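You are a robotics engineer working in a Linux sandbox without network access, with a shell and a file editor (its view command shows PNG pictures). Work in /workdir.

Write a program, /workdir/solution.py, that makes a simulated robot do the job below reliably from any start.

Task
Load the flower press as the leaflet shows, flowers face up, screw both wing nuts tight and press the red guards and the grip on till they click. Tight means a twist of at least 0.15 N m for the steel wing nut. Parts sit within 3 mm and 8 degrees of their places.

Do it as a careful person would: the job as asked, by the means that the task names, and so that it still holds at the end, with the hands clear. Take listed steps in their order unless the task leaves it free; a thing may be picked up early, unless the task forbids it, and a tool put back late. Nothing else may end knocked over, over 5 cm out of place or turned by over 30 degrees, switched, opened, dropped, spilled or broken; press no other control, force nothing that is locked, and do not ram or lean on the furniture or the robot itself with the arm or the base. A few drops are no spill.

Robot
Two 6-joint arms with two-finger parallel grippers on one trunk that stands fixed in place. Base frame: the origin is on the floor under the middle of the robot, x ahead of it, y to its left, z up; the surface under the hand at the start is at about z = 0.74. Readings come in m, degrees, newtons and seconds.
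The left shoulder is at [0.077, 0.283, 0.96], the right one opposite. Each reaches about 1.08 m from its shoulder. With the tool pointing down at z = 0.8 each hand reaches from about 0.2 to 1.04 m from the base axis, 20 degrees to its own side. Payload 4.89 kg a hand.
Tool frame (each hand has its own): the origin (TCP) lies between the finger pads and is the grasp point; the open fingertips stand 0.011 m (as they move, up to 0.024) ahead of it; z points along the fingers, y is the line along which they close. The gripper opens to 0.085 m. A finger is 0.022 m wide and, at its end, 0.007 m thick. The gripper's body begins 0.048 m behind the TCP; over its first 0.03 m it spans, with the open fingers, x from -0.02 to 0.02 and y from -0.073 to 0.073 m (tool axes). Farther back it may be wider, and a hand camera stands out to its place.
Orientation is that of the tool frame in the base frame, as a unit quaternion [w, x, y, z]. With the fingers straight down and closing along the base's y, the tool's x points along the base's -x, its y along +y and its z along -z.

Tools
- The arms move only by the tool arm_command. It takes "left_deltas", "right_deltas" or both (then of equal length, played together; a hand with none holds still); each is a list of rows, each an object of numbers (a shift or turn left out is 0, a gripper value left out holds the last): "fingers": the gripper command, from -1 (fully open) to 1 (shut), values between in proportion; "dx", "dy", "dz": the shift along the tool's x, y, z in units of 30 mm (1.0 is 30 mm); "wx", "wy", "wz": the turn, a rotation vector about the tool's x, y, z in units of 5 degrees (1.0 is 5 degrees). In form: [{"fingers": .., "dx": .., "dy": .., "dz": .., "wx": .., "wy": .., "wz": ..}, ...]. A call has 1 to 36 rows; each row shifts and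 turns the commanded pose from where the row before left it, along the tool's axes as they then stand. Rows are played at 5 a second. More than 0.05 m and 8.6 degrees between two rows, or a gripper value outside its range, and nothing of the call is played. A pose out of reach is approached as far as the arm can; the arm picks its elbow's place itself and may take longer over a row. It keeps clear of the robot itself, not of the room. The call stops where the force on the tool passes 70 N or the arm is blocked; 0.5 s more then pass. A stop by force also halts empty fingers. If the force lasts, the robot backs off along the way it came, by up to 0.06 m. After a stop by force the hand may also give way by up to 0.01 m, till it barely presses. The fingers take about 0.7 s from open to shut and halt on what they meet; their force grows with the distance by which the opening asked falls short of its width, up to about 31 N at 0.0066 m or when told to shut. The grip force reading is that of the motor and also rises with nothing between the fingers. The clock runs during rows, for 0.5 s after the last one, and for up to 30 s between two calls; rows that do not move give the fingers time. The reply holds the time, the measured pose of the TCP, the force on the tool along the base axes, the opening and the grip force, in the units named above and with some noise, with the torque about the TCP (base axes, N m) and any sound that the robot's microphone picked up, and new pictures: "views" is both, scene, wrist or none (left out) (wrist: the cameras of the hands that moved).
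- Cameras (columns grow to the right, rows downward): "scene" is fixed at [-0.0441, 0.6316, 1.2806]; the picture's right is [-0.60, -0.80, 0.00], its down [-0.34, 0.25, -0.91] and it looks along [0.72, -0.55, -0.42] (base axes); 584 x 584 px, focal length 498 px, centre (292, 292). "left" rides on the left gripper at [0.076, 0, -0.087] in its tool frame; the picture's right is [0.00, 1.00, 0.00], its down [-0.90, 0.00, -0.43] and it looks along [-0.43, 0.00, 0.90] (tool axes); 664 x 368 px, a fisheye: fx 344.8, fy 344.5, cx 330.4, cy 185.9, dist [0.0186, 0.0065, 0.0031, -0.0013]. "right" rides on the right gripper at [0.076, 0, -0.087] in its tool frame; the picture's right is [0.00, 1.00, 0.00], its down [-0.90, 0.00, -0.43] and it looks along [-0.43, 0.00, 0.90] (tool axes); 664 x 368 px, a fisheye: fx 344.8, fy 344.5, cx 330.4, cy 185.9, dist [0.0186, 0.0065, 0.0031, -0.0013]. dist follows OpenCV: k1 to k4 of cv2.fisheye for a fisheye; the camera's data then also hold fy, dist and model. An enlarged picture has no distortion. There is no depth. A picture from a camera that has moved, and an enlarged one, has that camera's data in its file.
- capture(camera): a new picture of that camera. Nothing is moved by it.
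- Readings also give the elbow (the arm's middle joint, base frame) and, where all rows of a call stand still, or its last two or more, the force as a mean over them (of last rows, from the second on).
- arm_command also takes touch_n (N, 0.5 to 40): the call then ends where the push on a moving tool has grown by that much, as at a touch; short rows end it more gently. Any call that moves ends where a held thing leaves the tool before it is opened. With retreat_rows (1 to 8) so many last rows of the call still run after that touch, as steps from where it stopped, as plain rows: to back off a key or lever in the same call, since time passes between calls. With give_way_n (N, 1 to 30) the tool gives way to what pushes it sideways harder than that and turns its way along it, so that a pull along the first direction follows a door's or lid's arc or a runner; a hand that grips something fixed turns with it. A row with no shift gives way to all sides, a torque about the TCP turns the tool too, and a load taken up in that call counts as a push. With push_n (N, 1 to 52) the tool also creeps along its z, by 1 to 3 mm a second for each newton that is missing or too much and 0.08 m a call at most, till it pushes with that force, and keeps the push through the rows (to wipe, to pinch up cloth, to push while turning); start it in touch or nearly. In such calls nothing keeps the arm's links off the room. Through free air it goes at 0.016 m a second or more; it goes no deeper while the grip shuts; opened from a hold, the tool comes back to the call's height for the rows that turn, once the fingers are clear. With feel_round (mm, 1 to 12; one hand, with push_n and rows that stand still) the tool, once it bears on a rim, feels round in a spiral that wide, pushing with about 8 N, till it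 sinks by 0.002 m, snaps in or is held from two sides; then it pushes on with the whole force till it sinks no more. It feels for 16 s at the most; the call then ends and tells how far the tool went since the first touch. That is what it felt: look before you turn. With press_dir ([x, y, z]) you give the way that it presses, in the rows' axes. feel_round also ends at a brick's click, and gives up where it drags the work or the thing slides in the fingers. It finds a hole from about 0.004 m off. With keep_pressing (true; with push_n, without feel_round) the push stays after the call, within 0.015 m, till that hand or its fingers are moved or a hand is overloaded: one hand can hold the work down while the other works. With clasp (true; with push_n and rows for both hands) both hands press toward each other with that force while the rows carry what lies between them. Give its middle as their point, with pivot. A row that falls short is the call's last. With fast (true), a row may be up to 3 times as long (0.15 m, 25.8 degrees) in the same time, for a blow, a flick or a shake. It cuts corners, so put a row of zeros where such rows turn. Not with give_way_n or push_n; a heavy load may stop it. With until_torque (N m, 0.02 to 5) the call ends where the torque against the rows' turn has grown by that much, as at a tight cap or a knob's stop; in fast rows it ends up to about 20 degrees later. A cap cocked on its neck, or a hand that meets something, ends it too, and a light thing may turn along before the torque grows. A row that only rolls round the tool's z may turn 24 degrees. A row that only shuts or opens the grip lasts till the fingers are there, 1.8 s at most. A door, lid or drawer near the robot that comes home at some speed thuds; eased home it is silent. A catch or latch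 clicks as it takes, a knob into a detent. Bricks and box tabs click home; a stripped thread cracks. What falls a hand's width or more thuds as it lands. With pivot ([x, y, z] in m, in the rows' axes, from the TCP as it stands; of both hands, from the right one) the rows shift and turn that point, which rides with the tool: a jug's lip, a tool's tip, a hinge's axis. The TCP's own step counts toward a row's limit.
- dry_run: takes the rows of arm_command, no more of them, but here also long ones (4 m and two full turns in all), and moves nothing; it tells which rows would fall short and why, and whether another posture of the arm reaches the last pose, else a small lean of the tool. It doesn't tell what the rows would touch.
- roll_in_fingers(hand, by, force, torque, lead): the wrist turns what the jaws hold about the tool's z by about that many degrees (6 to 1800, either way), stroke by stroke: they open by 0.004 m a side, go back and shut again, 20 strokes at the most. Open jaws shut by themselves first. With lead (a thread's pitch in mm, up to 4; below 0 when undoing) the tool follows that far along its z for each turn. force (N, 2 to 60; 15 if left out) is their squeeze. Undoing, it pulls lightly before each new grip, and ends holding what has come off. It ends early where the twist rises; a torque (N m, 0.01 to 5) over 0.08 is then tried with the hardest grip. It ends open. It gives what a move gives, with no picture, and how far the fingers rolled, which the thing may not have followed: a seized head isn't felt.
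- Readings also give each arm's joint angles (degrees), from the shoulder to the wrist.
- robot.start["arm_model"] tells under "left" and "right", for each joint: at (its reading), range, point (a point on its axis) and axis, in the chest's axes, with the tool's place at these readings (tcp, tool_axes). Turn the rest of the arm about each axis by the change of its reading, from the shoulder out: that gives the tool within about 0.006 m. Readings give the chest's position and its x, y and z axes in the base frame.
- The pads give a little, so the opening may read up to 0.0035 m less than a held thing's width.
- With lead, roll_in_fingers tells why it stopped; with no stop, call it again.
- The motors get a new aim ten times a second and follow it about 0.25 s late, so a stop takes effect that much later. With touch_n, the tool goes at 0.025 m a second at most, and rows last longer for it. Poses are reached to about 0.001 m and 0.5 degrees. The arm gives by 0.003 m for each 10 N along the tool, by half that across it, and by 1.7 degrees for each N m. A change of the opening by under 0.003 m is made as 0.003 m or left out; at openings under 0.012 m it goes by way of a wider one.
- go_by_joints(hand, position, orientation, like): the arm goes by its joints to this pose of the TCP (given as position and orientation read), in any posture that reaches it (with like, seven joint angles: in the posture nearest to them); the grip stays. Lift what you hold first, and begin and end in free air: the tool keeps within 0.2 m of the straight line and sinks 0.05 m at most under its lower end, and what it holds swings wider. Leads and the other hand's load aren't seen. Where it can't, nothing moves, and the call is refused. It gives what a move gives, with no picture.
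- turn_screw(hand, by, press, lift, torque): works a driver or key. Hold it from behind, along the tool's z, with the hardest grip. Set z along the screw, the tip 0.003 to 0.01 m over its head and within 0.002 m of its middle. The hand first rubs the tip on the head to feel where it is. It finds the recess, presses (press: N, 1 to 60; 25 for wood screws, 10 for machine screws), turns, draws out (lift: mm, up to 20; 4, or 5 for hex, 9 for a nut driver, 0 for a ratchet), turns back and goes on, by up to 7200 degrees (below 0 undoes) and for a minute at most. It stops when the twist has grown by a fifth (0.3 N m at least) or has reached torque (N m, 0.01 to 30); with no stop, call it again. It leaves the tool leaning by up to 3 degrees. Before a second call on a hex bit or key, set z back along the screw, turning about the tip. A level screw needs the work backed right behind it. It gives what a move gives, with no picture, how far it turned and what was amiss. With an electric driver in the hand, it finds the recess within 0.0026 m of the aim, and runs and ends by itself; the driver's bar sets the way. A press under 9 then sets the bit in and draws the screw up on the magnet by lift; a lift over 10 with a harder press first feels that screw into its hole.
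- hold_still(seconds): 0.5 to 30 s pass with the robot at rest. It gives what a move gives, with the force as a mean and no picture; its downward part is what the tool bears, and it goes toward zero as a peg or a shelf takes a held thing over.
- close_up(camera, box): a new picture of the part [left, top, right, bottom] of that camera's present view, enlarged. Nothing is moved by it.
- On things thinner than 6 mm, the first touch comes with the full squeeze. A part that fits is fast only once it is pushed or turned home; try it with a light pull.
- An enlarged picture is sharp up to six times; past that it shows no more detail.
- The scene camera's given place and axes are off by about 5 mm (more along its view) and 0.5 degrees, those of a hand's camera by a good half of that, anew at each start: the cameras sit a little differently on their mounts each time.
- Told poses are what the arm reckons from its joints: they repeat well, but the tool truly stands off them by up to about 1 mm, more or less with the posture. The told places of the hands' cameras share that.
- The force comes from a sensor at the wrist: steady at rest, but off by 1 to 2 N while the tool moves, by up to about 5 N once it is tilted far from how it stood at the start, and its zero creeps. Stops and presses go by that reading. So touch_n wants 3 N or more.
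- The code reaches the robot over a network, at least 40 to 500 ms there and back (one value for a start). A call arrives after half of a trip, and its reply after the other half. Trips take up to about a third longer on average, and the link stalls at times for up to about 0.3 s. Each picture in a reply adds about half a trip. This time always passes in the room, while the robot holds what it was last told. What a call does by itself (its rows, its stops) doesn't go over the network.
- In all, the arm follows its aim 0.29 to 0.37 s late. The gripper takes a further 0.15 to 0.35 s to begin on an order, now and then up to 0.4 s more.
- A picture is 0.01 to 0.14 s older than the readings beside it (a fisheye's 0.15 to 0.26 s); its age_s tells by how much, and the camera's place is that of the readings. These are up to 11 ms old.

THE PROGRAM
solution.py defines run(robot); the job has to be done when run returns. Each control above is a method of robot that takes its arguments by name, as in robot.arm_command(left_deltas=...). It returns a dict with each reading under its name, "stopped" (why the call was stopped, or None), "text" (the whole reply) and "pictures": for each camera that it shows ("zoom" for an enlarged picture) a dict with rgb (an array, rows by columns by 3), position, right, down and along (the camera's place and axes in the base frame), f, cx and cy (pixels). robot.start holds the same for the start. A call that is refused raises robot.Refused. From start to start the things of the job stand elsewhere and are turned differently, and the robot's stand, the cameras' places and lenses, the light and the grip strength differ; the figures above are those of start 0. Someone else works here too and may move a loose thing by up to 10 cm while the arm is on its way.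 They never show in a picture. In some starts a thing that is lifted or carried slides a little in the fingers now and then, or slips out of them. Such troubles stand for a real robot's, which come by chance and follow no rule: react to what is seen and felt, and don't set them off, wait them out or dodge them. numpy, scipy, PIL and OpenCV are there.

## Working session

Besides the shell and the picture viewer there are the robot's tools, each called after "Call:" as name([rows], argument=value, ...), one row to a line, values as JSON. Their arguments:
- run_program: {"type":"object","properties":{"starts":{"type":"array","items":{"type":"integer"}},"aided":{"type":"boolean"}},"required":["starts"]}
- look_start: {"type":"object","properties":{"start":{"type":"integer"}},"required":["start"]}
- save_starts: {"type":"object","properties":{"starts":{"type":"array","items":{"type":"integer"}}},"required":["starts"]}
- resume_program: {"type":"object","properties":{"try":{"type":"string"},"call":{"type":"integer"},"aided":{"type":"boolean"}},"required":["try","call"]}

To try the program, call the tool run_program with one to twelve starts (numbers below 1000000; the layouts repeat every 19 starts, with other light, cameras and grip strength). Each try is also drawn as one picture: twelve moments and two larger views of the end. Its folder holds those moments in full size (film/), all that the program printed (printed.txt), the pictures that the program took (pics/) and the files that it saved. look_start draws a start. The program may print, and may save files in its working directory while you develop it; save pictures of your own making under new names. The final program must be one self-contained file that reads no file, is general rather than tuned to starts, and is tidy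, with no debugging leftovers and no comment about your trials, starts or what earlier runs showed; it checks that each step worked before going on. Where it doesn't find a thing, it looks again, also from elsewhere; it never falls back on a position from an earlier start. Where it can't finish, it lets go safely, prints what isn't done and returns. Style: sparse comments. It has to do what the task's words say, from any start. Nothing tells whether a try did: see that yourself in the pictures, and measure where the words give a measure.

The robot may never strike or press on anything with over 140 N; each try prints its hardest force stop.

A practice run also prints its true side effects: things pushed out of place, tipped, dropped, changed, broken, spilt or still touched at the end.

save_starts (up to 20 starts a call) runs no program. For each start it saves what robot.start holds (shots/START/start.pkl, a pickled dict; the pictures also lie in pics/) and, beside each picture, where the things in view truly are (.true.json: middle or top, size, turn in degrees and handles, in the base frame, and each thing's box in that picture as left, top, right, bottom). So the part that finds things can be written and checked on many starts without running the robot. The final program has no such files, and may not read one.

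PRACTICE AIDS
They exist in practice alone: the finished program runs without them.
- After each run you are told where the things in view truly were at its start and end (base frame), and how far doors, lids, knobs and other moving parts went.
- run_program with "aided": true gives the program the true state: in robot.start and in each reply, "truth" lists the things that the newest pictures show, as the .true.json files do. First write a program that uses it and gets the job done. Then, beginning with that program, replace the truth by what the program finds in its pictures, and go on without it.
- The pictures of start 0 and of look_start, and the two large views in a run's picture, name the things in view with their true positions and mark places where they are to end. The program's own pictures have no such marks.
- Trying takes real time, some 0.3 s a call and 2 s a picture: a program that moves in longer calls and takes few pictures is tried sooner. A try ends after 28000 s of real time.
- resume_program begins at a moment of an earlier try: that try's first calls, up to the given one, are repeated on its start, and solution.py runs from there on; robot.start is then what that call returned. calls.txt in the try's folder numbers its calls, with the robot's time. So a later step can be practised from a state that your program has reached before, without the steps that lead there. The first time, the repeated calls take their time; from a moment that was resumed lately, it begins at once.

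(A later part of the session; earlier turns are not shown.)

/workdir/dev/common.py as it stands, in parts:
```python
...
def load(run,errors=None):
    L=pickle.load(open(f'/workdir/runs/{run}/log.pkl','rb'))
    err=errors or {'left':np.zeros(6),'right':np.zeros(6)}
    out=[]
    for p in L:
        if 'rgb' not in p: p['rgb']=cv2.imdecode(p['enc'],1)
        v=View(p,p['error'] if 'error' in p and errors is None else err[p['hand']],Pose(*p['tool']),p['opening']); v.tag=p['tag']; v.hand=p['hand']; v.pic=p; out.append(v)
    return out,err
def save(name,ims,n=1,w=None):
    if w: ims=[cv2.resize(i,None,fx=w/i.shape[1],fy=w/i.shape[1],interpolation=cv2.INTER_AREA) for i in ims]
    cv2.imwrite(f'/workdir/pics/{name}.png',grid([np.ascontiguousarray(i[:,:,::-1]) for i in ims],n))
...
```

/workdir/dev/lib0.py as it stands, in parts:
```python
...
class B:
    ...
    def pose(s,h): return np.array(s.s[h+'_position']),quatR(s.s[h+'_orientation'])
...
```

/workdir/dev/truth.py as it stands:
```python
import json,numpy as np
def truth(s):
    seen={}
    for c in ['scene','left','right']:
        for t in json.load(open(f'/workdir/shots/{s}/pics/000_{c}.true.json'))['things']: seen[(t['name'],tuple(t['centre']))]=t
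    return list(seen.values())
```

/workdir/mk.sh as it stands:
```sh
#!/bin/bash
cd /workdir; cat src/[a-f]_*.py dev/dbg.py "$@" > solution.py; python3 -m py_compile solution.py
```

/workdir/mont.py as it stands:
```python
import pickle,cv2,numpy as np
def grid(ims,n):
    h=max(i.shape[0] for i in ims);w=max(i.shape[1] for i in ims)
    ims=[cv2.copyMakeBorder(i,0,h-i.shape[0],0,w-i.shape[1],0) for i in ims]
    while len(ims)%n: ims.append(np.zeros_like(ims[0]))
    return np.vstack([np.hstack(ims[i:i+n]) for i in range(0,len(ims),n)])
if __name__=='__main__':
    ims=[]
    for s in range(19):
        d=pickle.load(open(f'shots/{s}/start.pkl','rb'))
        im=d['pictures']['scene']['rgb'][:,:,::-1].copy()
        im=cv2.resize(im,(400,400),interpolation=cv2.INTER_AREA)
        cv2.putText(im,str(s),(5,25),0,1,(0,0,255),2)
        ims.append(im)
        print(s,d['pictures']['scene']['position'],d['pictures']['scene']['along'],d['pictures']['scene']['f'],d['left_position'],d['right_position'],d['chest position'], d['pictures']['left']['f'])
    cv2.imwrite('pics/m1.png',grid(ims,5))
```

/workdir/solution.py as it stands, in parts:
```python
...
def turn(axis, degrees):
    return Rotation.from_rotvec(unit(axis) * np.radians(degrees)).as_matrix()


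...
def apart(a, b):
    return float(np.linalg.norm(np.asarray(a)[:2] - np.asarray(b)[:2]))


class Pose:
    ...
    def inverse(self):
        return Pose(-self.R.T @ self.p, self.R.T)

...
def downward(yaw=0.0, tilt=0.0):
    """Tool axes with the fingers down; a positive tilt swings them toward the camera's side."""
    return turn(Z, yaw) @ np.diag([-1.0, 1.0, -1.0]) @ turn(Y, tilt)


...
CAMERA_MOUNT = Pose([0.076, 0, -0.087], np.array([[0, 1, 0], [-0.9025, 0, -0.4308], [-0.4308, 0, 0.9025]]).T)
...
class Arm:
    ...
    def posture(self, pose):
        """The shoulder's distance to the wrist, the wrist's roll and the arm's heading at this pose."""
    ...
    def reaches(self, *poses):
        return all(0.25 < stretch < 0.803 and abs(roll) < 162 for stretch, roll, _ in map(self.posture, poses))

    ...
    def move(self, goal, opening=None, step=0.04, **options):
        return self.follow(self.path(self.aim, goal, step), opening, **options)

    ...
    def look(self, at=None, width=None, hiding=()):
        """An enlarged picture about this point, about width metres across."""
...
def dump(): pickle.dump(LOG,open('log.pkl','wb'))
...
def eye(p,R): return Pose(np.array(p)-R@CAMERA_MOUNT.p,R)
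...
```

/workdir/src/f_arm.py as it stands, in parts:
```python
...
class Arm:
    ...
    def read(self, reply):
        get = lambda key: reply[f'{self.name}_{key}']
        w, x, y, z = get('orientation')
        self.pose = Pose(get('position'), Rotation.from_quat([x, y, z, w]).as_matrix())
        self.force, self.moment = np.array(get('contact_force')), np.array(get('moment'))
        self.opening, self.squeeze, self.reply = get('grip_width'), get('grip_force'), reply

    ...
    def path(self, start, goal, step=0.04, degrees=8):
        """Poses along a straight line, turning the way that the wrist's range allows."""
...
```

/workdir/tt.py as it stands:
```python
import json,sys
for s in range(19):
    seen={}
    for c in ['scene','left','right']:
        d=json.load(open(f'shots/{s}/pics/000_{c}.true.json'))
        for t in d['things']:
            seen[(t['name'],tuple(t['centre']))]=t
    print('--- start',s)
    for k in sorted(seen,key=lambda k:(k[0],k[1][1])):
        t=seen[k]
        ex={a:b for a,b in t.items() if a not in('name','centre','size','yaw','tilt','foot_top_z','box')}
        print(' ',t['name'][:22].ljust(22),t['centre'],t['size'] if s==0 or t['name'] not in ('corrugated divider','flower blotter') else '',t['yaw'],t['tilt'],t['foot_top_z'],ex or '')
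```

```bash
cd /workdir && for f in e12 e17 e18 e19 c2 c3 e3; do echo "#### $f"; cat dev/$f.py; done; python3 tt.py | head -80
```

```text
#### e12
def run(robot):
  try:
    L,R=arms(robot); a=R; sh=SHAPES['nut']
    P=Pose([.6358,-.1746,.74],turn(Z,-130.3))
    G=Pose(P([0,0,.007+finger_reach(.038)]),downward(-40.3))
    over(a,G,.03,.048); a.settle(G); a.grip(0); held=a.pose.inverse()*P; print('plan',ps(held),a.opening)
    up(a,.89); S=BASE*Pose([-.061,0,0]); T=Pose(S.p+Z*.145,downward(140)); print(a.posture(T)); print(a.move(T))
    v=a.look(a.pose(held(sh.middle)),.06); Q,q=fit(sh,a.pose*held,[v],[2,1,1.5,3,5,3]); held=a.pose.inverse()*Q; show('nh',v,(sh,Q)); print('held',ps(held),round(q,2),a.opening)
    Rt=swing(T.R@held.R[:,2],Z)@T.R
    goal=lambda z: Pose(S.p+Z*z-Rt@held.p,Rt)
    a.settle(goal(.104)); v=a.look(S.p+Z*.1,.05); show('na',v,(sh,a.pose*held),(stud(LEVEL),S))
    s=a.move(goal(.090),step=.001,touch_n=3); st(a,'touch'); print(ps(S.inverse()*a.pose*held)); v=a.look(S.p+Z*.1,.05); show('nb',v)
    for k in range(6):
        s=a.follow([a.aim*Pose(R=turn(Z,22.5*j)) for j in (1,2)],push_n=4); st(a,'turn'); print('   ',ps(S.inverse()*a.pose*held))
    v=a.look(S.p+Z*.1,.05); show('nc',v)
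    s=a.move(a.aim.shifted(Z*.003),step=.001); st(a,'pull')
  finally: dump()
#### e17
def run(robot):
  try:
    L,R=arms(robot); sh=SHAPES['nut']
    L.grip(.046); up(L,.92); park(L); up(R,.9); a=R
    base,v=seebase(R,Pose([.796,.016,.74],turn(Z,-16.5)),64); base.p[2]=.74
    P=Pose([.6368,-.4207,.74],turn(Z,110.1))
    G=Pose(P([0,0,.007+finger_reach(.038)]),downward(20.1))
    over(a,G,.03,.048); a.settle(G); a.grip(0); held=a.pose.inverse()*P
    up(a,.89); S=base*Pose([.061,0,0]); T=Pose(S.p+Z*.145,downward(100)); print(a.posture(T)); print(a.move(T))
    v=a.look(a.pose(held(sh.middle)),.06); Q,q=fit(sh,a.pose*held,[v],[2,1,1.5,3,5,3]); held=a.pose.inverse()*Q; print('held',ps(held),round(q,2),a.opening)
    Rt=swing(T.R@held.R[:,2],Z)@T.R
    goal=lambda z: Pose(S.p+Z*z-Rt@held.p,Rt)
    a.settle(goal(.104)); s=a.move(goal(.066),step=.002,touch_n=3); print('touch',ps(S.inverse()*a.pose*held))
    for k in range(2):
        s=a.follow(spin(a,90,12),push_n=4); print('   ',ps(S.inverse()*a.pose*held),a.force,sounds(a))
    a.grip(.046); yaw=lean_and_yaw(a.pose.R)[1]
    stop_at(L,base,-1)
    strokes(robot,a,S.p,yaw+90+90*2-180 if 0 else wrap(yaw+90-90,180)+90 if 0 else wrap(yaw+90-110,180)+110,8)
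    up(a,.92); park(a); up(L,.92); park(L); print(tr(robot,'base','nut'))
    base,v=seebase(L,base,64); base.p[2]=.74; park(L)
    stop_at(R,base,1); S=base*Pose([-.061,0,0]); yaw=wrap(heading(base.R[:,0])+10+90+90-90,180)+90
    yaw=wrap(heading(base.R[:,0])+10-20,180)+20
    over(L,Pose(S.p+Z*.12,downward(yaw)),.02,.046); strokes(robot,L,S.p,yaw,0); up(L,.92); park(L); up(R,.92); park(R); print(tr(robot,'base','nut'))
  finally: dump()
#### e18
def run(robot):
  try:
    L,R=arms(robot); sh=SHAPES['guard']
    base,v=seebase(L,Pose([.797,.015,.74],turn(Z,-20)),64); base.p[2]=.74; up(L,.95)
    for a,p,e in ((L,(.654,.2533,.74),-1),(R,(.766,-.07,.74),1)):
        up(a,.9); a.move(eye(np.array(p)+[-.08,0,.24],downward(0))); v=a.look(np.array(p),.08); P,q=fit(sh,Pose(p),[v],[3,3,.1,.1,.1,.1]); print(ps(P),q)
        G=Pose(P([0,0,.004+finger_reach(.014)]),downward(0 if e<0 else 70))
        over(a,G,.03,.026); a.settle(G); a.grip(0); held=a.pose.inverse()*P
        up(a,.89); S=base*Pose([.061*e,0,0]); T=Pose(S.p+Z*.145,downward(40*e+10)); print(a.posture(T)); print(a.move(T))
        v=a.look(a.pose(held(sh.middle)),.05); Q,q=fit(sh,a.pose*held,[v],[2,1,1.5,2,2,.1]); held=a.pose.inverse()*Q; print('held',ps(held),round(q,2),a.opening); show('gh%d'%e,v,(sh,Q),(stud(80),S))
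        Rt=T.R; goal=lambda z: Pose(S.p+Z*z-Rt@held.p,Rt)
        a.settle(goal(.104)); s=a.move(goal(.085),step=.0015,touch_n=3); print('touch',ps(S.inverse()*a.pose*held),sounds(a))
        for f in (6,12,20,30):
            s=a.follow([a.aim]*6,push_n=f); print('   ',f,ps(S.inverse()*a.pose*held),a.force,a.opening,sounds(a))
        v=a.look(S.p+Z*.1,.05); show('gp%d'%e,v)
        a.grip(.03); up(a,.9); v=a.look(S.p+Z*.09,.06); P,q=fit(sh,S.shifted(Z*.09),[v],[1,1,4,1,1,.1]); print(ps(S.inverse()*P),q); show('ge%d'%e,v,(sh,P)); park(a)
  finally: dump()
#### e19
def run(robot):
  try:
    L,R=arms(robot); sh=SHAPES['grip']; a=R
    base,v=seebase(R,Pose([.798,.014,.74],turn(Z,-20)),64); base.p[2]=.74
    top=base*Pose([0,0,.052]); top,q=fit(SHAPES['top'],top,[v],[2,2,.3,.1,.1,2]); print(ps(base.inverse()*top),q); up(a,.95)
    P=Pose([.6060,-.3353,.754],side(112.4)); ax=P.R[:,2]; t=np.radians(45); cam=-1
    z=-np.cos(t)*Z-np.sin(t)*ax; x=cam*(np.cos(t)*ax-np.sin(t)*Z); Rg=frame(np.cross(z,x),z)
    G=Pose(P([0,0,.026])-Rg@[0,0,finger_reach(.028)-.006],Rg); print(a.posture(G))
    over(a,G,.04,.04); a.settle(G); a.grip(0); held=a.pose.inverse()*P; print(a.opening); print(a.move(a.aim.shifted(Z*.06)))
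    H=top([0,0,.012]); Rt=downward(70,-45); Rt=swing(Rt@held.R[:,2],Z)@Rt
    goal=lambda h: Pose(H+Z*h-Rt@held.p,Rt); print(a.posture(goal(0)))
    up(a,.92); print(a.move(goal(.07))); a.move(goal(.02))
    v=a.look(a.pose(held(sh.middle)),.08); Q,q=fit(sh,a.pose*held,[v],[2,1,2,8,8,.1]); held=a.pose.inverse()*Q; show('kh',v,(sh,Q),(SHAPES['top'],top)); print('held',ps(held),round(q,2),a.opening)
    Rt=swing(Rt@held.R[:,2],Z)@Rt; rel=lambda: ps(Pose(H).inverse()*a.pose*held)
    a.settle(goal(.004)); s=a.move(goal(-.012),step=.0015,touch_n=3); print('touch',rel(),sounds(a)); v=a.look(H,.08); show('kt',v)
    s=a.follow([a.aim]*2,push_n=8,feel_round=3,press_dir=list(a.aim.R.T@-Z)); print('feel',rel(),a.force,sounds(a),a.reply['text'].split('\n')[-2:])
    a.grip(.04); a.move(a.aim.shifted(-a.aim.R[:,2]*.04)); up(a,.9); a.move(Pose(H+Z*.08,downward(70)))
    v=a.look(H+Z*.02,.08); P,q=fit(sh,Pose(H-Z*.006),[v],[1,1,3,4,4,.1]); print(ps(Pose(H).inverse()*P),q); show('ks',v,(sh,P))
    a.grip(0); s=a.move(Pose(H+Z*.04,downward(70)),step=.002,touch_n=3); st(a,'top')
    for f in (8,16,24,32,40,50):
        s=a.follow([a.aim]*6,push_n=f); print('   ',f,(a.pose.p*1000).round(1),a.force,a.opening,sounds(a))
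        if 'heard' in a.reply['text']: break
    up(a,.89); a.grip(.05); v=a.look(H+Z*.02,.08); P,q=fit(sh,Pose(H-Z*.008),[v],[1,1,3,4,4,.1]); print(ps(Pose(H).inverse()*P),q); show('ke',v,(sh,P)); park(a)
  finally: dump()
#### c2
exec(open('/workdir/dev/common.py').read())
V,err=load('006_start1')
for v in V:
    if v.dist is None: prepare(v)
T={'right':[((.762,-.279),2),((.78,-.36),-3),((.766,-.188),-13)],'left':[((.766,.283),0),((.794,.22),0),((.762,.359),-3)]}
ims=[]
for hand in T:
    vs=[v for v in V if v.hand==hand and v.tag in('calib','survey')]; e=err[hand]
    sh=SHAPES['sheet']
    P=[Pose([*c,.75],turn(Z,y)) for c,y in T[hand]]
    def mk(d): return Shape([slab(d[0],d[1],d[2],2)],[ring(d[3],d[2],x) for x in(-d[4],d[4])])
    dims=np.array([150,45,4,3.75,55.])
    for reach in np.array([5,3,2,1.2,.8,.6,.6])*MM:
        found=[(k,m,v) for k in range(len(P)) for v in vs for m in [edge_marks(sh,P[k],v,reach)] if m]
        def res(x,split=False):
            e[:]=x[:6]; Q=[P[k].nudged(x[6+6*k:12+6*k]) for k in range(len(P))]
            o=[misfit(m,Q[k],v)*m[3]/MM for k,m,v in found]
            return o if split else np.concatenate(o)
        r=least_squares(res,np.r_[e,np.zeros(6*len(P))],loss='cauchy',f_scale=0.35*reach/MM,diff_step=None,max_nfev=8)
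        o=res(r.x,True); P=[P[k].nudged(r.x[6+6*k:12+6*k]) for k in range(len(P))]
    print(hand,e.round(2),'med',np.median(abs(r.fun)).round(3))
    for p in P: print('  ',ps(p))
    for v in vs:
        q,a=fit(sh,P[0],[v],[3,3,3,3,3,3]); d=P[0].inverse()*q
        print('    ',v.tag,(d.p*1000).round(2),np.degrees(Rotation.from_matrix(d.R).as_rotvec()).round(2),round(a,2))
    for v in vs[4:7]:
        im=draw(v,sh,P[0]); im[v.hidden]=im[v.hidden]//2+[60,0,0]; ims.append(im)
    # radial bias per feature
    for nm,sel in (('rim',lambda p:(abs(p[:,1])<.01)&(abs(p[:,0])<.065)),('side_top',lambda p:(abs(p[:,1])>.022)&(p[:,2]>.002)),('side_bot',lambda p:(abs(p[:,1])>.022)&(p[:,2]<.002)),('end_top',lambda p:(abs(p[:,0])>.0745)&(p[:,2]>.002)),('end_bot',lambda p:(abs(p[:,0])>.0745)&(p[:,2]<.002))):
        z=np.concatenate([-misfit(m,P[k],v)[sel(m[0])] for k,m,v in found])*1000; print('   ',nm,np.percentile(z,[25,50,75]).round(2))
save('a',ims,3)
#### c3
exec(open('/workdir/dev/common.py').read())
V,err=load('006_start1')
for v in V:
    if v.dist is None: prepare(v)
T={'right':[((.762,-.279),2),((.78,-.36),-3),((.766,-.188),-13)],'left':[((.766,.283),0),((.762,.359),-3)]}
for hand in T:
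    vs=[v for v in V if v.hand==hand and v.tag in('calib','survey')]; e=err[hand]
    P=[Pose([*c,.75],turn(Z,y)) for c,y in T[hand]]
    def mk(d): return Shape([slab(d[0],d[1],d[2],2)],[ring(d[3],d[2],x) for x in(-d[4],d[4])])
    dims=np.array([150,45,4,4,61.])
    for reach in np.array([5,3,2,1.2,.8,.6,.6,.6])*MM:
        sh=mk(dims)
        found=[(k,m,v) for k in range(len(P)) for v in vs for m in [edge_marks(sh,P[k],v,reach)] if m]
        def res(x):
            e[:]=x[:6]; Q=[P[k].nudged(x[11+6*k:17+6*k]) for k in range(len(P))]; d=x[6:11]; o=[]
            for k,m,v in found:
                p=m[0].copy(); rim=(abs(p[:,1])<.01)&(abs(p[:,0])<.07); sx=np.sign(p[:,0])
                c=np.stack([sx*dims[4]*MM,0*sx],1)
                p[rim,:2]=(c*(1+d[4]/dims[4])+(p[:,:2]-c)*(1+d[3]/dims[3]))[rim]
                p[~rim,:2]*=1+d[:2]/dims[:2]; p[:,2]*=1+d[2]/dims[2]
                o.append(misfit((p,)+m[1:],Q[k],v)*m[3]/MM)
            return np.concatenate(o)
        r=least_squares(res,np.r_[e,np.zeros(5+6*len(P))],loss='cauchy',f_scale=0.35*reach/MM,max_nfev=8)
        res(r.x); P=[P[k].nudged(r.x[11+6*k:17+6*k]) for k in range(len(P))]; dims=dims+r.x[6:11]
    print(hand,e.round(2),'med',np.median(abs(r.fun)).round(3),dims.round(2))
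    for p in P: print('  ',ps(p))
    for v in vs:
        q,a=fit(sh,P[0],[v],[3,3,3,3,3,3]); d=P[0].inverse()*q
        print('    ',v.tag,(d.p*1000).round(2),np.degrees(Rotation.from_matrix(d.R).as_rotvec()).round(2),round(a,2))
#### e3
def run(robot):
    a=Arm(robot,'left')
    g=Pose([0.78,0.05,0.93],downward(0)); a.move(g)
    out=[]
    def pr(t):
        out.append((t,a.pose.p.copy(),Rotation.from_matrix(a.pose.R@g.R.T).as_rotvec(),a.joints))
    for k in ('dx','dy','dz'):
        for sg in (1,-1):
            for i in range(16): a.play([{k:0.2/30*sg}]); pr(k+str(sg))
    for k in ('wx','wy','wz'):
        for sg in (1,-1):
            for i in range(14): a.play([{k:0.02*sg}]); pr(k+str(sg))
    for k in ('dx','dy','dz'):
        for i in range(12): a.play([{k:3.1/30}]); pr(k+'big')
    pickle.dump(out,open('o.pkl','wb'))
--- start 0
  corrugated divider     [0.743, 0.188, 0.752] [0.15, 0.045, 0.004] 4.0 0 [0.75, 0.754] 
  corrugated divider     [0.727, 0.267, 0.752] [0.15, 0.045, 0.004] -2.0 0 [0.75, 0.754] 
  corrugated divider     [0.809, 0.341, 0.749] [0.15, 0.045, 0.004] 4.0 5 [0.74, 0.758] 
  corrugated divider     [0.729, 0.41, 0.752] [0.15, 0.045, 0.004] -2.0 0 [0.75, 0.754] 
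  corrugated divider     [0.725, 0.485, 0.752] [0.15, 0.045, 0.004] -9.0 0 [0.75, 0.754] 
  flower blotter         [0.75, -0.398, 0.752] [0.15, 0.045, 0.004] 7.0 0 [0.75, 0.754] 
  flower blotter         [0.744, -0.309, 0.752] [0.15, 0.045, 0.004] -2.0 0 [0.75, 0.754] 
  flower blotter         [0.747, -0.246, 0.752] [0.15, 0.045, 0.004] 0.0 0 [0.75, 0.754] 
  flower blotter         [0.73, -0.165, 0.752] [0.15, 0.045, 0.004] -3.0 0 [0.75, 0.754] 
  flower press base      [0.792, 0.044, 0.79] [0.17, 0.056, 0.1] -125.0 0 [0.74, 0.84] 
  flower press top       [0.749, -0.084, 0.756] [0.156, 0.048, 0.012] 1.0 0 [0.75, 0.762] 
  steel wing nut         [0.634, 0.083, 0.747] [0.038, 0.014, 0.018] 71.0 90 [0.74, 0.754] 
  steel wing nut         [0.61, 0.204, 0.747] [0.038, 0.014, 0.018] -54.0 90 [0.74, 0.754] 
  stud guard             [0.595, 0.273, 0.748] [0.014, 0.014, 0.016] 56.0 0 [0.74, 0.756] 
  thick washer           [0.59, 0.356, 0.749] [0.023, 0.023, 0.005] -89.0 38 [0.737, 0.761] 
  thick washer           [0.595, 0.468, 0.75] [0.023, 0.023, 0.005] -93.0 0 [0.748, 0.753] 
--- start 1
  corrugated divider     [0.797, 0.131, 0.752]  -2.0 0 [0.75, 0.754] 
  corrugated divider     [0.794, 0.22, 0.752]  0.0 0 [0.75, 0.754] 
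  corrugated divider     [0.766, 0.283, 0.752]  0.0 0 [0.75, 0.754] 
  corrugated divider     [0.762, 0.359, 0.752]  -3.0 0 [0.75, 0.754] 
  corrugated divider     [0.8, 0.449, 0.752]  -11.0 0 [0.75, 0.754] 
  flower blotter         [0.779, -0.46, 0.752]  21.0 0 [0.75, 0.754] 
  flower blotter         [0.78, -0.36, 0.752]  -3.0 0 [0.75, 0.754] 
  flower blotter         [0.762, -0.279, 0.752]  2.0 0 [0.75, 0.754] 
  flower blotter         [0.766, -0.188, 0.752]  -13.0 0 [0.75, 0.754] 
  flower press base      [0.796, 0.019, 0.79] [0.17, 0.056, 0.1] -13.0 0 [0.74, 0.84] 
  flower press top       [0.879, -0.143, 0.752] [0.156, 0.048, 0.012] -42.0 5 [0.74, 0.764] 
  steel wing nut         [0.647, -0.42, 0.747] [0.038, 0.014, 0.018] -74.0 90 [0.74, 0.754] 
  steel wing nut         [0.647, -0.176, 0.747] [0.038, 0.014, 0.018] 57.0 90 [0.74, 0.754] 
  stud guard             [0.766, -0.07, 0.748] [0.014, 0.014, 0.016] -129.0 0 [0.74, 0.756] 
  thick washer           [0.629, 0.331, 0.747] [0.023, 0.023, 0.005] -90.0 22 [0.74, 0.753] 
  thick washer           [0.643, 0.437, 0.749] [0.023, 0.023, 0.005] -85.0 37 [0.74, 0.758] 
--- start 2
  corrugated divider     [0.904, 0.151, 0.749]  -2.0 16 [0.74, 0.758] 
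  corrugated divider     [0.809, 0.271, 0.752]  2.0 0 [0.75, 0.754] 
  corrugated divider     [0.83, 0.336, 0.752]  0.0 0 [0.75, 0.754] 
  corrugated divider     [0.84, 0.411, 0.752]  4.0 0 [0.75, 0.754] 
  corrugated divider     [0.85, 0.514, 0.751]  -10.0 15 [0.74, 0.762] 
  flower blotter         [0.901, -0.422, 0.749]  -11.0 6 [0.74, 0.759] 
  flower blotter         [0.814, -0.31, 0.752]  -2.0 0 [0.75, 0.754] 
  flower blotter         [0.937, -0.244, 0.748]  1.0 4 [0.74, 0.755] 
  flower blotter         [0.818, -0.158, 0.752]  -2.0 0 [0.75, 0.754] 
  flower press base      [0.86, 0.047, 0.79] [0.17, 0.056, 0.1] -159.0 0 [0.74, 0.84] 
  flower press top       [0.808, -0.07, 0.756] [0.156, 0.048, 0.012] 7.0 0 [0.75, 0.762] 
  steel wing nut         [0.705, -0.371, 0.747] [0.038, 0.014, 0.018] -67.0 90 [0.74, 0.754] 
  steel wing nut         [0.693, -0.268, 0.747] [0.038, 0.014, 0.018] 29.0 90 [0.74, 0.754] 
  stud guard             [0.7, 0.519, 0.748] [0.014, 0.014, 0.016] -145.0 0 [0.74, 0.756] 
  thick washer           [0.675, 0.281, 0.742] [0.023, 0.023, 0.005] -98.0 0 [0.74, 0.745] 
  thick washer           [0.679, 0.439, 0.747] [0.023, 0.023, 0.005] -90.0 22 [0.74, 0.753] 
--- start 3
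  corrugated divider     [0.694, 0.183, 0.752]  6.0 0 [0.75, 0.754] 
  corrugated divider     [0.68, 0.262, 0.752]  1.0 0 [0.75, 0.754] 
  corrugated divider     [0.752, 0.338, 0.749]  4.0 6 [0.74, 0.759] 
  corrugated divider     [0.68, 0.41, 0.752]  -1.0 0 [0.75, 0.754] 
  corrugated divider     [0.676, 0.533, 0.748]  7.0 15 [0.74, 0.755] 
  flower blotter         [0.684, -0.406, 0.752]  15.0 0 [0.75, 0.754] 
  flower blotter         [0.673, -0.314, 0.752]  1.0 0 [0.75, 0.754] 
  flower blotter         [0.698, -0.23, 0.752]  4.0 0 [0.75, 0.754] 
  flower blotter         [0.704, -0.162, 0.752]  1.0 0 [0.75, 0.754] 
  flower press base      [0.682, 0.045, 0.79] [0.17, 0.056, 0.1] 84.0 0 [0.74, 0.84] 
  flower press top       [0.804, 0.042, 0.746] [0.156, 0.048, 0.012] 94.0 0 [0.74, 0.752] 
  steel wing nut         [0.559, -0.168, 0.747] [0.038, 0.014, 0.018] -34.0 90 [0.74, 0.754] 
  steel wing nut         [0.61, 0.019, 0.747] [0.038, 0.014, 0.018] -62.0 90 [0.74, 0.754] 
  stud guard             [0.576, 0.277, 0.748] [0.014, 0.014, 0.016] -76.0 0 [0.74, 0.756] 
  thick washer           [0.544, 0.401, 0.75] [0.023, 0.023, 0.005] -92.0 0 [0.748, 0.753] 
  thick washer           [0.51, 0.483, 0.742] [0.023, 0.023, 0.005] -92.0 0 [0.74, 0.745] 
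--- start 4
  corrugated divider     [0.85, 0.082, 0.752]  6.0 0 [0.75, 0.754] 
  corrugated divider     [0.844, 0.153, 0.752]  -1.0 0 [0.75, 0.754] 
  corrugated divider     [0.841, 0.239, 0.752]  -1.0 0 [0.75, 0.754] 
  corrugated divider     [0.83, 0.31, 0.752]  -1.0 0 [0.75, 0.754] 
  corrugated divider     [0.921, 0.424, 0.748]  -3.0 15 [0.74, 0.756] 
  flower blotter         [0.819, -0.485, 0.752]  0.0 0 [0.75, 0.754] 
  flower blotter         [0.845, -0.412, 0.752]  -4.0 0 [0.75, 0.754] 
  flower blotter         [0.822, -0.338, 0.752]  2.0 0 [0.75, 0.754] 
  flower blotter         [0.842, -0.267, 0.752]  1.0 0 [0.75, 0.754] 
  flower press base      [0.84, -0.022, 0.79] [0.17, 0.056, 0.1] 22.0 0 [0.74, 0.84] 
  flower press top       [0.805, -0.194, 0.756] [0.156, 0.048, 0.012] -6.0 0 [0.75, 0.762] Traceback (most recent call last):
  File "/workdir/tt.py", line 12, in <module>
    print(' ',t['name'][:22].ljust(22),t['centre'],t['size'] if s==0 or t['name'] not in ('corrugated divider','flower blotter') else '',t['yaw'],t['tilt'],t['foot_top_z'],ex or '')
    ~~~~~^^^^^^^^^^^^^^^^^^^^^^^^^^^^^^^^^^^^^^^^^^^^^^^^^^^^^^^^^^^^^^^^^^^^^^^^^^^^^^^^^^^^^^^^^^^^^^^^^^^^^^^^^^^^^^^^^^^^^^^^^^^^^^^^^^^^^^^^^^^^^^^^^^^^^^^^^^^^^^^^^^^^^^^^^^^^
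BrokenPipeError: [Errno 32] Broken pipe
```

View /workdir/start0/pics/000_scene.png

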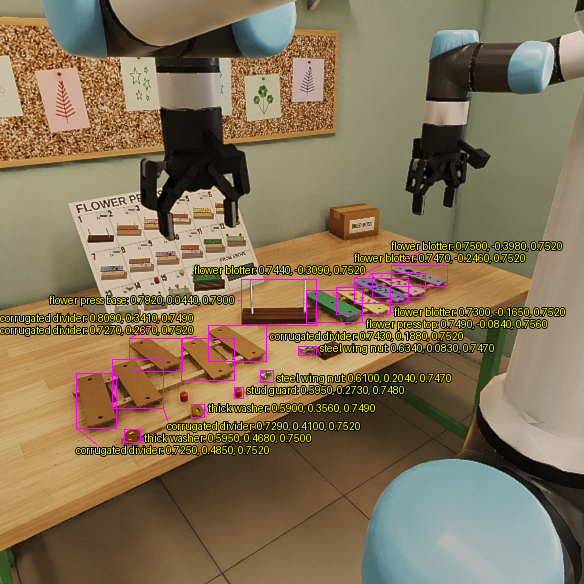

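```bash
cd /workdir && cat dev/e4.py | head -40; cat > dev/t1.py <<'E'
exec(open('/workdir/dev/common.py').read())
V,err=load('006_start1')
for v in V: print(v.tag,v.hand,v.rgb.shape,round(v.f,1),v.centre,v.dist is not None,v.pose.p.round(3),v.pose.R[:,2].round(2))
save('a',[v.rgb for v in V if v.tag=='survey' and v.dist is None],4,380)
E
python3 dev/t1.py; python3 - <<'E'
import sys; sys.path.insert(0,'/workdir/dev')
from truth import truth
import numpy as np
for s in range(19):
    T=truth(s); C=np.array([t['centre'] for t in T]); b=[t for t in T if 'base' in t['name']][0]
    print(s,len(T),C[:,0].min(),C[:,0].max(),C[:,1].min(),C[:,1].max(),'base',b['centre'][:2],b['yaw'],'top',[(t['centre'][:2],t['yaw'],t['tilt']) for t in T if 'top' in t['name']])
E
```

```text
ERR={'right':[1.45,-1.03,-4.7,0.27,0.03,0.23],'left':[0.62,1.12,-3.7,-0.02,0.18,-0.09]}
def arms(robot):
    A=[Arm(robot,'left'),Arm(robot,'right')]
    for a in A: a.camera_error[:]=ERR[a.name]
    return A
def run(robot):
  try:
    L,R=arms(robot); sh=SHAPES['sheet']; bs=SHAPES['base']
    base=Pose([.796,.019,.74],turn(Z,-13))
    vs=[]
    for dy in (-.05,.05):
        L.move(eye(base([-.08,dy,.28]),downward(-13))); vs.append(L.look())
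    base,q=fit(bs,base,vs,[5,5,3,.3,.3,3]); print('base',ps(base),q); show('b0',vs[0],(bs,base))
    P=Pose([.766,.283,.75],turn(Z,0))
    L.move(eye(P([-.07,0,.2]),downward(0))); v=L.look(); P,q=fit(sh,P,[v],[5,5,2,1,1,3]); print('plate',ps(P),q)
    G=P*Pose([.015,0,-.0015+finger_reach(.045)],downward(0))
    L.move(G.shifted(Z*.03),opening=.055); v=L.look(); P,q=fit(sh,P,[v],[3,3,2,1,1,3]); print('plate',ps(P),q); show('p1',v,(sh,P))
    G=P*Pose([.015,0,-.0015+finger_reach(.045)],downward(0))
    L.move(G.shifted(Z*.008)); print(L.move(G,step=.0015,touch_n=4)); st(L,'down')
    L.grip(0.040); st(L,'grip'); plan=L.pose.inverse()*P
    L.move(G.shifted(Z*.04)); st(L,'lift'); v=L.look(); Q,q=fit(sh,L.pose*plan,[v],[3,3,3,3,3,3]); held=L.pose.inverse()*Q
    print('plan',ps(plan)); print('held',ps(held),q); show('h1',v,(sh,Q))
    goal=lambda z,dy=0: base*Pose([0,dy,z])*held.inverse()
    L.move(G.shifted(Z*.12))
    vs=[]
    for dy in (.06,-.06):
        L.move(goal(.115,dy)); v=L.look(hiding=[(L.pose*held)(sh.points)]); b2,q=fit(bs,base,[v],[3,3,2,.3,.3,3]); print('base',ps(b2),q); show('b_%d'%(dy>0),v,(bs,b2)); vs.append(v)
    base,q=fit(bs,base,vs,[3,3,2,.3,.3,3]); print('base',ps(base),q)
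    L.move(goal(.104)); v=L.look(); show('al',v); v=L.look(base([-.061,0,.1]),.03); show('al2',v)
    print('rel',ps(base.inverse()*L.pose*held))
    print(L.move(goal(.088),step=.0015,touch_n=4)); st(L,'thread'); scene(robot,'s1',base([0,0,.1]))
    print(L.move(goal(.024),step=.004,touch_n=6)); st(L,'slide')
    print(L.move(goal(.012),step=.001,touch_n=4)); st(L,'seat'); scene(robot,'s2',base([0,0,.05]))
    L.follow([L.aim]*3); st(L,'rest')
    g=L.aim.shifted(Z*.002); L.move(g); st(L,'up2')
    L.grip(.056); st(L,'open'); L.move(goal(.13)); v=L.look(); 
    b2,q=fit(bs,base,[v],[3,3,2,.3,.3,3]); print('base',ps(b2),q); P,q=fit(sh,base*Pose([0,0,.016]),[v],[2,2,3,1,1,2]); print('sheet',ps(b2.inverse()*P),q); show('end',v,(bs,b2),(sh,P))
  finally: dump()
survey left (664, 664, 3) 507.4 [328.3 336.1] False [0.638 0.15  1.099] [ 0.18 -0.   -0.98]
survey left (664, 664, 3) 507.4 [328.3 336.1] False [0.637 0.449 1.101] [ 0.18  0.   -0.98]
survey left (664, 664, 3) 507.4 [328.3 336.1] False [0.758 0.449 1.099] [ 0.38  0.   -0.92]
survey left (664, 664, 3) 507.4 [328.3 336.1] False [0.757 0.15  1.099] [ 0.38  0.   -0.92]
calib left (664, 664, 3) 507.4 [328.3 336.1] False [0.729 0.301 1.009] [ 0.14 -0.   -0.99]
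calib left (664, 664, 3) 507.4 [328.3 336.1] False [0.599 0.3   0.976] [ 0.6 -0.  -0.8]
calib left (664, 664, 3) 507.4 [328.3 336.1] False [0.715 0.22  0.997] [ 0.08  0.42 -0.9 ]
calib left (664, 664, 3) 507.4 [328.3 336.1] False [0.734 0.326 0.968] [-0.    0.01 -1.  ]
calib left (664, 664, 3) 507.4 [328.3 336.1] False [0.733 0.273 0.968] [ 0.   -0.01 -1.  ]
calib left (664, 664, 3) 507.4 [328.3 336.1] False [0.714 0.379 0.998] [ 0.08 -0.42 -0.9 ]
calib left (664, 664, 3) 507.4 [328.3 336.1] False [0.757 0.324 1.006] [-0.21 -0.18 -0.96]
fing left (368, 664, 3) 344.8 [330.4 185.9] True [0.53  0.301 1.037] [ 0.43 -0.01 -0.9 ]
fing left (664, 664, 3) 507.6 [332.7 336.1] False [0.53  0.301 1.037] [ 0.43 -0.01 -0.9 ]
fing left (664, 664, 3) 914.6 [333.3 108.7] False [0.53  0.301 1.037] [ 0.43 -0.01 -0.9 ]
fing left (664, 664, 3) 914.6 [333.3 108.7] False [0.53  0.301 1.037] [ 0.43 -0.01 -0.9 ]
fing left (664, 664, 3) 914.6 [333.3 108.7] False [0.53  0.301 1.037] [ 0.43 -0.01 -0.9 ]
survey right (664, 664, 3) 507.4 [328.3 336.1] False [ 0.638 -0.15   1.1  ] [ 0.18  0.   -0.98]
survey right (664, 664, 3) 507.4 [328.3 336.1] False [ 0.638 -0.45   1.101] [ 0.18  0.   -0.98]
survey right (664, 664, 3) 507.4 [328.3 336.1] False [ 0.758 -0.45   1.1  ] [ 0.38 -0.   -0.92]
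survey right (664, 664, 3) 507.4 [328.3 336.1] False [ 0.757 -0.149  1.1  ] [ 0.38 -0.   -0.92]
calib right (664, 664, 3) 507.4 [328.3 336.1] False [ 0.728 -0.301  1.009] [ 0.13  0.   -0.99]
calib right (664, 664, 3) 507.4 [328.3 336.1] False [ 0.598 -0.3    0.975] [ 0.61 -0.   -0.79]
calib right (664, 664, 3) 507.4 [328.3 336.1] False [ 0.714 -0.38   0.996] [ 0.07  0.43 -0.9 ]
calib right (664, 664, 3) 507.4 [328.3 336.1] False [ 0.732 -0.275  0.968] [ 0.    0.01 -1.  ]
calib right (664, 664, 3) 507.4 [328.3 336.1] False [ 0.734 -0.326  0.968] [-0.   -0.01 -1.  ]
calib right (664, 664, 3) 507.4 [328.3 336.1] False [ 0.713 -0.221  0.998] [ 0.08 -0.42 -0.9 ]
calib right (664, 664, 3) 507.4 [328.3 336.1] False [ 0.757 -0.323  1.007] [-0.21  0.17 -0.96]
fing right (368, 664, 3) 344.8 [330.4 185.9] True [ 0.532 -0.3    1.036] [ 0.43 -0.   -0.9 ]
fing right (664, 664, 3) 507.6 [332.7 336.1] False [ 0.532 -0.3    1.036] [ 0.43 -0.   -0.9 ]
fing right (664, 664, 3) 914.6 [333.3 108.7] False [ 0.531 -0.299  1.036] [ 0.43 -0.   -0.9 ]
fing right (664, 664, 3) 914.6 [333.3 108.7] False [ 0.532 -0.3    1.036] [ 0.43 -0.   -0.9 ]
fing right (664, 664, 3) 914.6 [333.3 108.7] False [ 0.532 -0.3    1.036] [ 0.43 -0.   -0.9 ]
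0 16 0.59 0.809 -0.398 0.485 base [0.792, 0.044] -125.0 top [([0.749, -0.084], 1.0, 0)]
1 16 0.629 0.879 -0.46 0.449 base [0.796, 0.019] -13.0 top [([0.879, -0.143], -42.0, 5)]
2 16 0.675 0.937 -0.422 0.519 base [0.86, 0.047] -159.0 top [([0.808, -0.07], 7.0, 0)]
3 16 0.51 0.804 -0.406 0.533 base [0.682, 0.045] 84.0 top [([0.804, 0.042], 94.0, 0)]
4 16 0.661 0.921 -0.485 0.424 base [0.84, -0.022] 22.0 top [([0.805, -0.194], -6.0, 0)]
5 16 0.678 0.904 -0.469 0.463 base [0.858, -0.018] -24.0 top [([0.852, -0.145], 1.0, 0)]
6 16 0.68 0.999 -0.421 0.529 base [0.764, 0.006] 76.0 top [([0.999, -0.023], 130.0, 0)]
7 16 0.659 0.89 -0.427 0.524 base [0.862, 0.042] 3.0 top [([0.825, -0.05], 10.0, 12)]
8 16 0.56 0.824 -0.474 0.454 base [0.733, 0.004] -38.0 top [([0.717, -0.158], -3.0, 0)]
9 16 0.62 0.861 -0.354 0.554 base [0.825, 0.106] -66.0 top [([0.808, -0.039], -179.0, 0)]
10 16 0.668 0.952 -0.415 0.514 base [0.896, 0.042] 155.0 top [([0.883, -0.06], -180.0, 7)]
11 16 0.591 0.796 -0.531 0.396 base [0.749, -0.022] 18.0 top [([0.591, 0.099], 82.0, 0)]
12 16 0.623 0.863 -0.57 0.377 base [0.805, -0.109] 18.0 top [([0.697, -0.228], 8.0, 5)]
13 16 0.571 0.821 -0.455 0.444 base [0.821, 0.037] -174.0 top [([0.772, -0.102], -39.0, 22)]
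14 16 0.569 0.868 -0.528 0.394 base [0.777, -0.021] 176.0 top [([0.819, -0.181], -15.0, 5)]
15 16 0.511 0.761 -0.456 0.428 base [0.761, 0.007] 45.0 top [([0.731, -0.132], -12.0, 7)]
16 16 0.553 0.81 -0.455 0.463 base [0.736, 0.006] 157.0 top [([0.715, -0.155], 179.0, 0)]
17 16 0.71 0.966 -0.517 0.422 base [0.89, -0.049] -90.0 top [([0.966, -0.186], -168.0, 5)]
18 16 0.545 0.766 -0.401 0.502 base [0.735, 0.05] -138.0 top [([0.665, -0.079], -1.0, 0)]
```

View /workdir/pics/a.png

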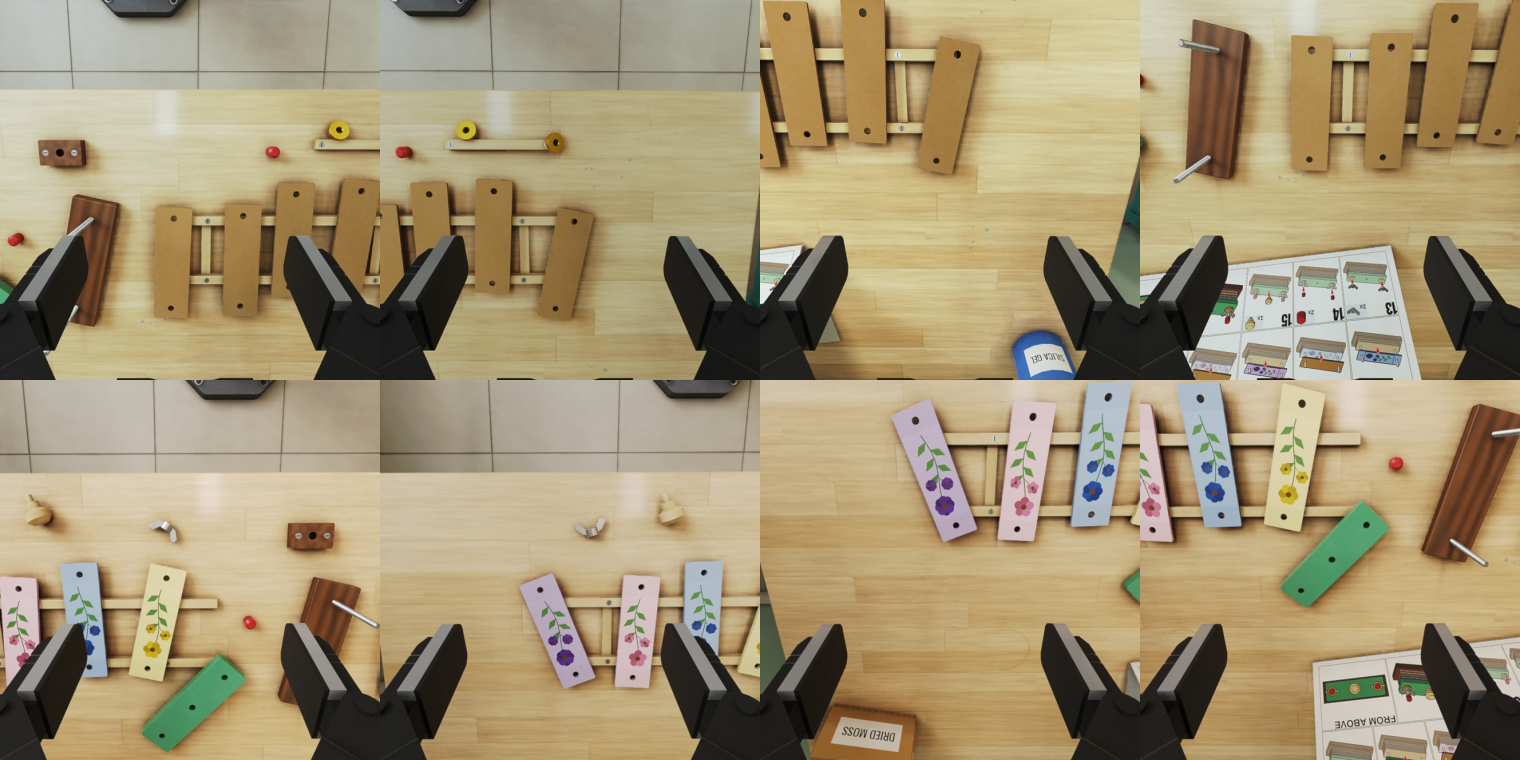

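```bash
cd /workdir && cat > dev/e20.py <<'E'
def vantage(point,distance,yaw,tilt=0.0):
    R=downward(yaw,tilt); ray=R@CAMERA_MOUNT.R@turn(X,8)@Z
    return Pose(np.array(point)-ray*distance-R@CAMERA_MOUNT.p,R)
SURVEY=[(.57,15),(.69,12),(.76,-6)]
def run(robot):
  try:
    A=[Arm(robot,'left'),Arm(robot,'right')]
    T=robot.start['truth']; T=T['things'] if isinstance(T,dict) else T
    pickle.dump(T,open('truth.pkl','wb'))
    home=lambda a: a.move(Pose([.5,.5*a.side,1.0],downward()))
    home(A[1])
    def survey(a):
        for y,rows in ((.42,SURVEY),(.12,SURVEY[::-1])):
            for x,t in rows:
                a.move(eye([x,y*a.side,1.10],downward(0,t))); a.look()
    def calib(a):
        c=min((t for t in T if t['size'][2]<.0045 and t['size'][0]>.1),key=lambda t:apart(t['centre'],(.68,.3*a.side))+t['tilt']*.01)['centre']
        for d,yaw,t in ((.25,0,22),(.22,-75,0),(.28,-130,-5),(.25,-30,-22),(.2,0,0),(.25,40,-20),(.28,120,-5),(.22,75,18)):
            G=vantage(c,d,yaw,t)
            if a.reaches(G): a.move(G); a.look()
            else: print('skip',a.name,yaw,t,np.round(a.posture(G),2))
    for a in A: survey(a); calib(a); home(a)
    print(a.reply['time'])
  finally: dump()
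E
./mk.sh dev/x.py dev/e20.py; python3 - <<'E'
import sys; sys.path.insert(0,'/workdir')
import solution as S, pickle, numpy as np
class R: start=pickle.load(open('/workdir/shots/1/start.pkl','rb'))
for n in ('left','right'):
  a=S.Arm(R,n)
  for y in (.42,.12):
    for x,t in S.SURVEY:
        G=S.eye([x,y*a.side,1.10],S.downward(0,t)); print(n,x,y,np.round(a.posture(G),3),G.p.round(3))
G=S.vantage([.7,.3,.75],.25,0,0); C=G*S.CAMERA_MOUNT; print(C.inverse()([.7,.3,.75]),G.p)
print(R.start.keys(), R.start['pictures'].keys(), R.start['pictures']['left'].keys())
E
```

```text
left 0.57 0.42 [ 0.591 12.    12.41 ] [0.621 0.42  0.996]
left 0.69 0.42 [ 0.693 10.258 10.482] [0.746 0.42  0.999]
left 0.76 0.42 [ 0.711 10.109 10.164] [0.845 0.42  1.021]
left 0.57 0.12 [  0.653 -14.052 -14.527] [0.621 0.12  0.996]
left 0.69 0.12 [  0.747 -12.197 -12.461] [0.746 0.12  0.999]
left 0.76 0.12 [  0.764 -12.047 -12.111] [0.845 0.12  1.021]
right 0.57 0.42 [  0.591 -12.    -12.41 ] [ 0.621 -0.42   0.996]
right 0.69 0.42 [  0.693 -10.258 -10.482] [ 0.746 -0.42   0.999]
right 0.76 0.42 [  0.711 -10.109 -10.164] [ 0.845 -0.42   1.021]
right 0.57 0.12 [ 0.653 14.052 14.527] [ 0.621 -0.12   0.996]
right 0.69 0.12 [ 0.747 12.197 12.461] [ 0.746 -0.12   0.999]
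right 0.76 0.12 [ 0.764 12.047 12.111] [ 0.845 -0.12   1.021]
[ 0.         -0.03479658  0.24759051] [0.70074906 0.3        0.90141818]
dict_keys(['stopped', 'text', 'time', 'left_position', 'left_orientation', 'left_contact_force', 'left_moment', 'left_grip_width', 'left_grip_force', 'left_joint angles', 'left_elbow', 'right_position', 'right_orientation', 'right_contact_force', 'right_moment', 'right_grip_width', 'right_grip_force', 'right_joint angles', 'right_elbow', 'chest position', 'chest axes', 'pictures', 'arm_model']) dict_keys(['scene', 'right', 'left']) dict_keys(['position', 'right', 'down', 'along', 'f', 'cx', 'cy', 'fy', 'dist', 'model', 'age_s', 'rgb'])
```

```bash
cd /workdir && tail -5 solution.py && ls runs | tail -3
```

```text
            if a.reaches(G): a.move(G); a.look()
            else: print('skip',a.name,yaw,t,np.round(a.posture(G),2))
    for a in A: survey(a); calib(a); home(a)
    print(a.reply['time'])
  finally: dump()
034_start1
035_start1
036_start1
```

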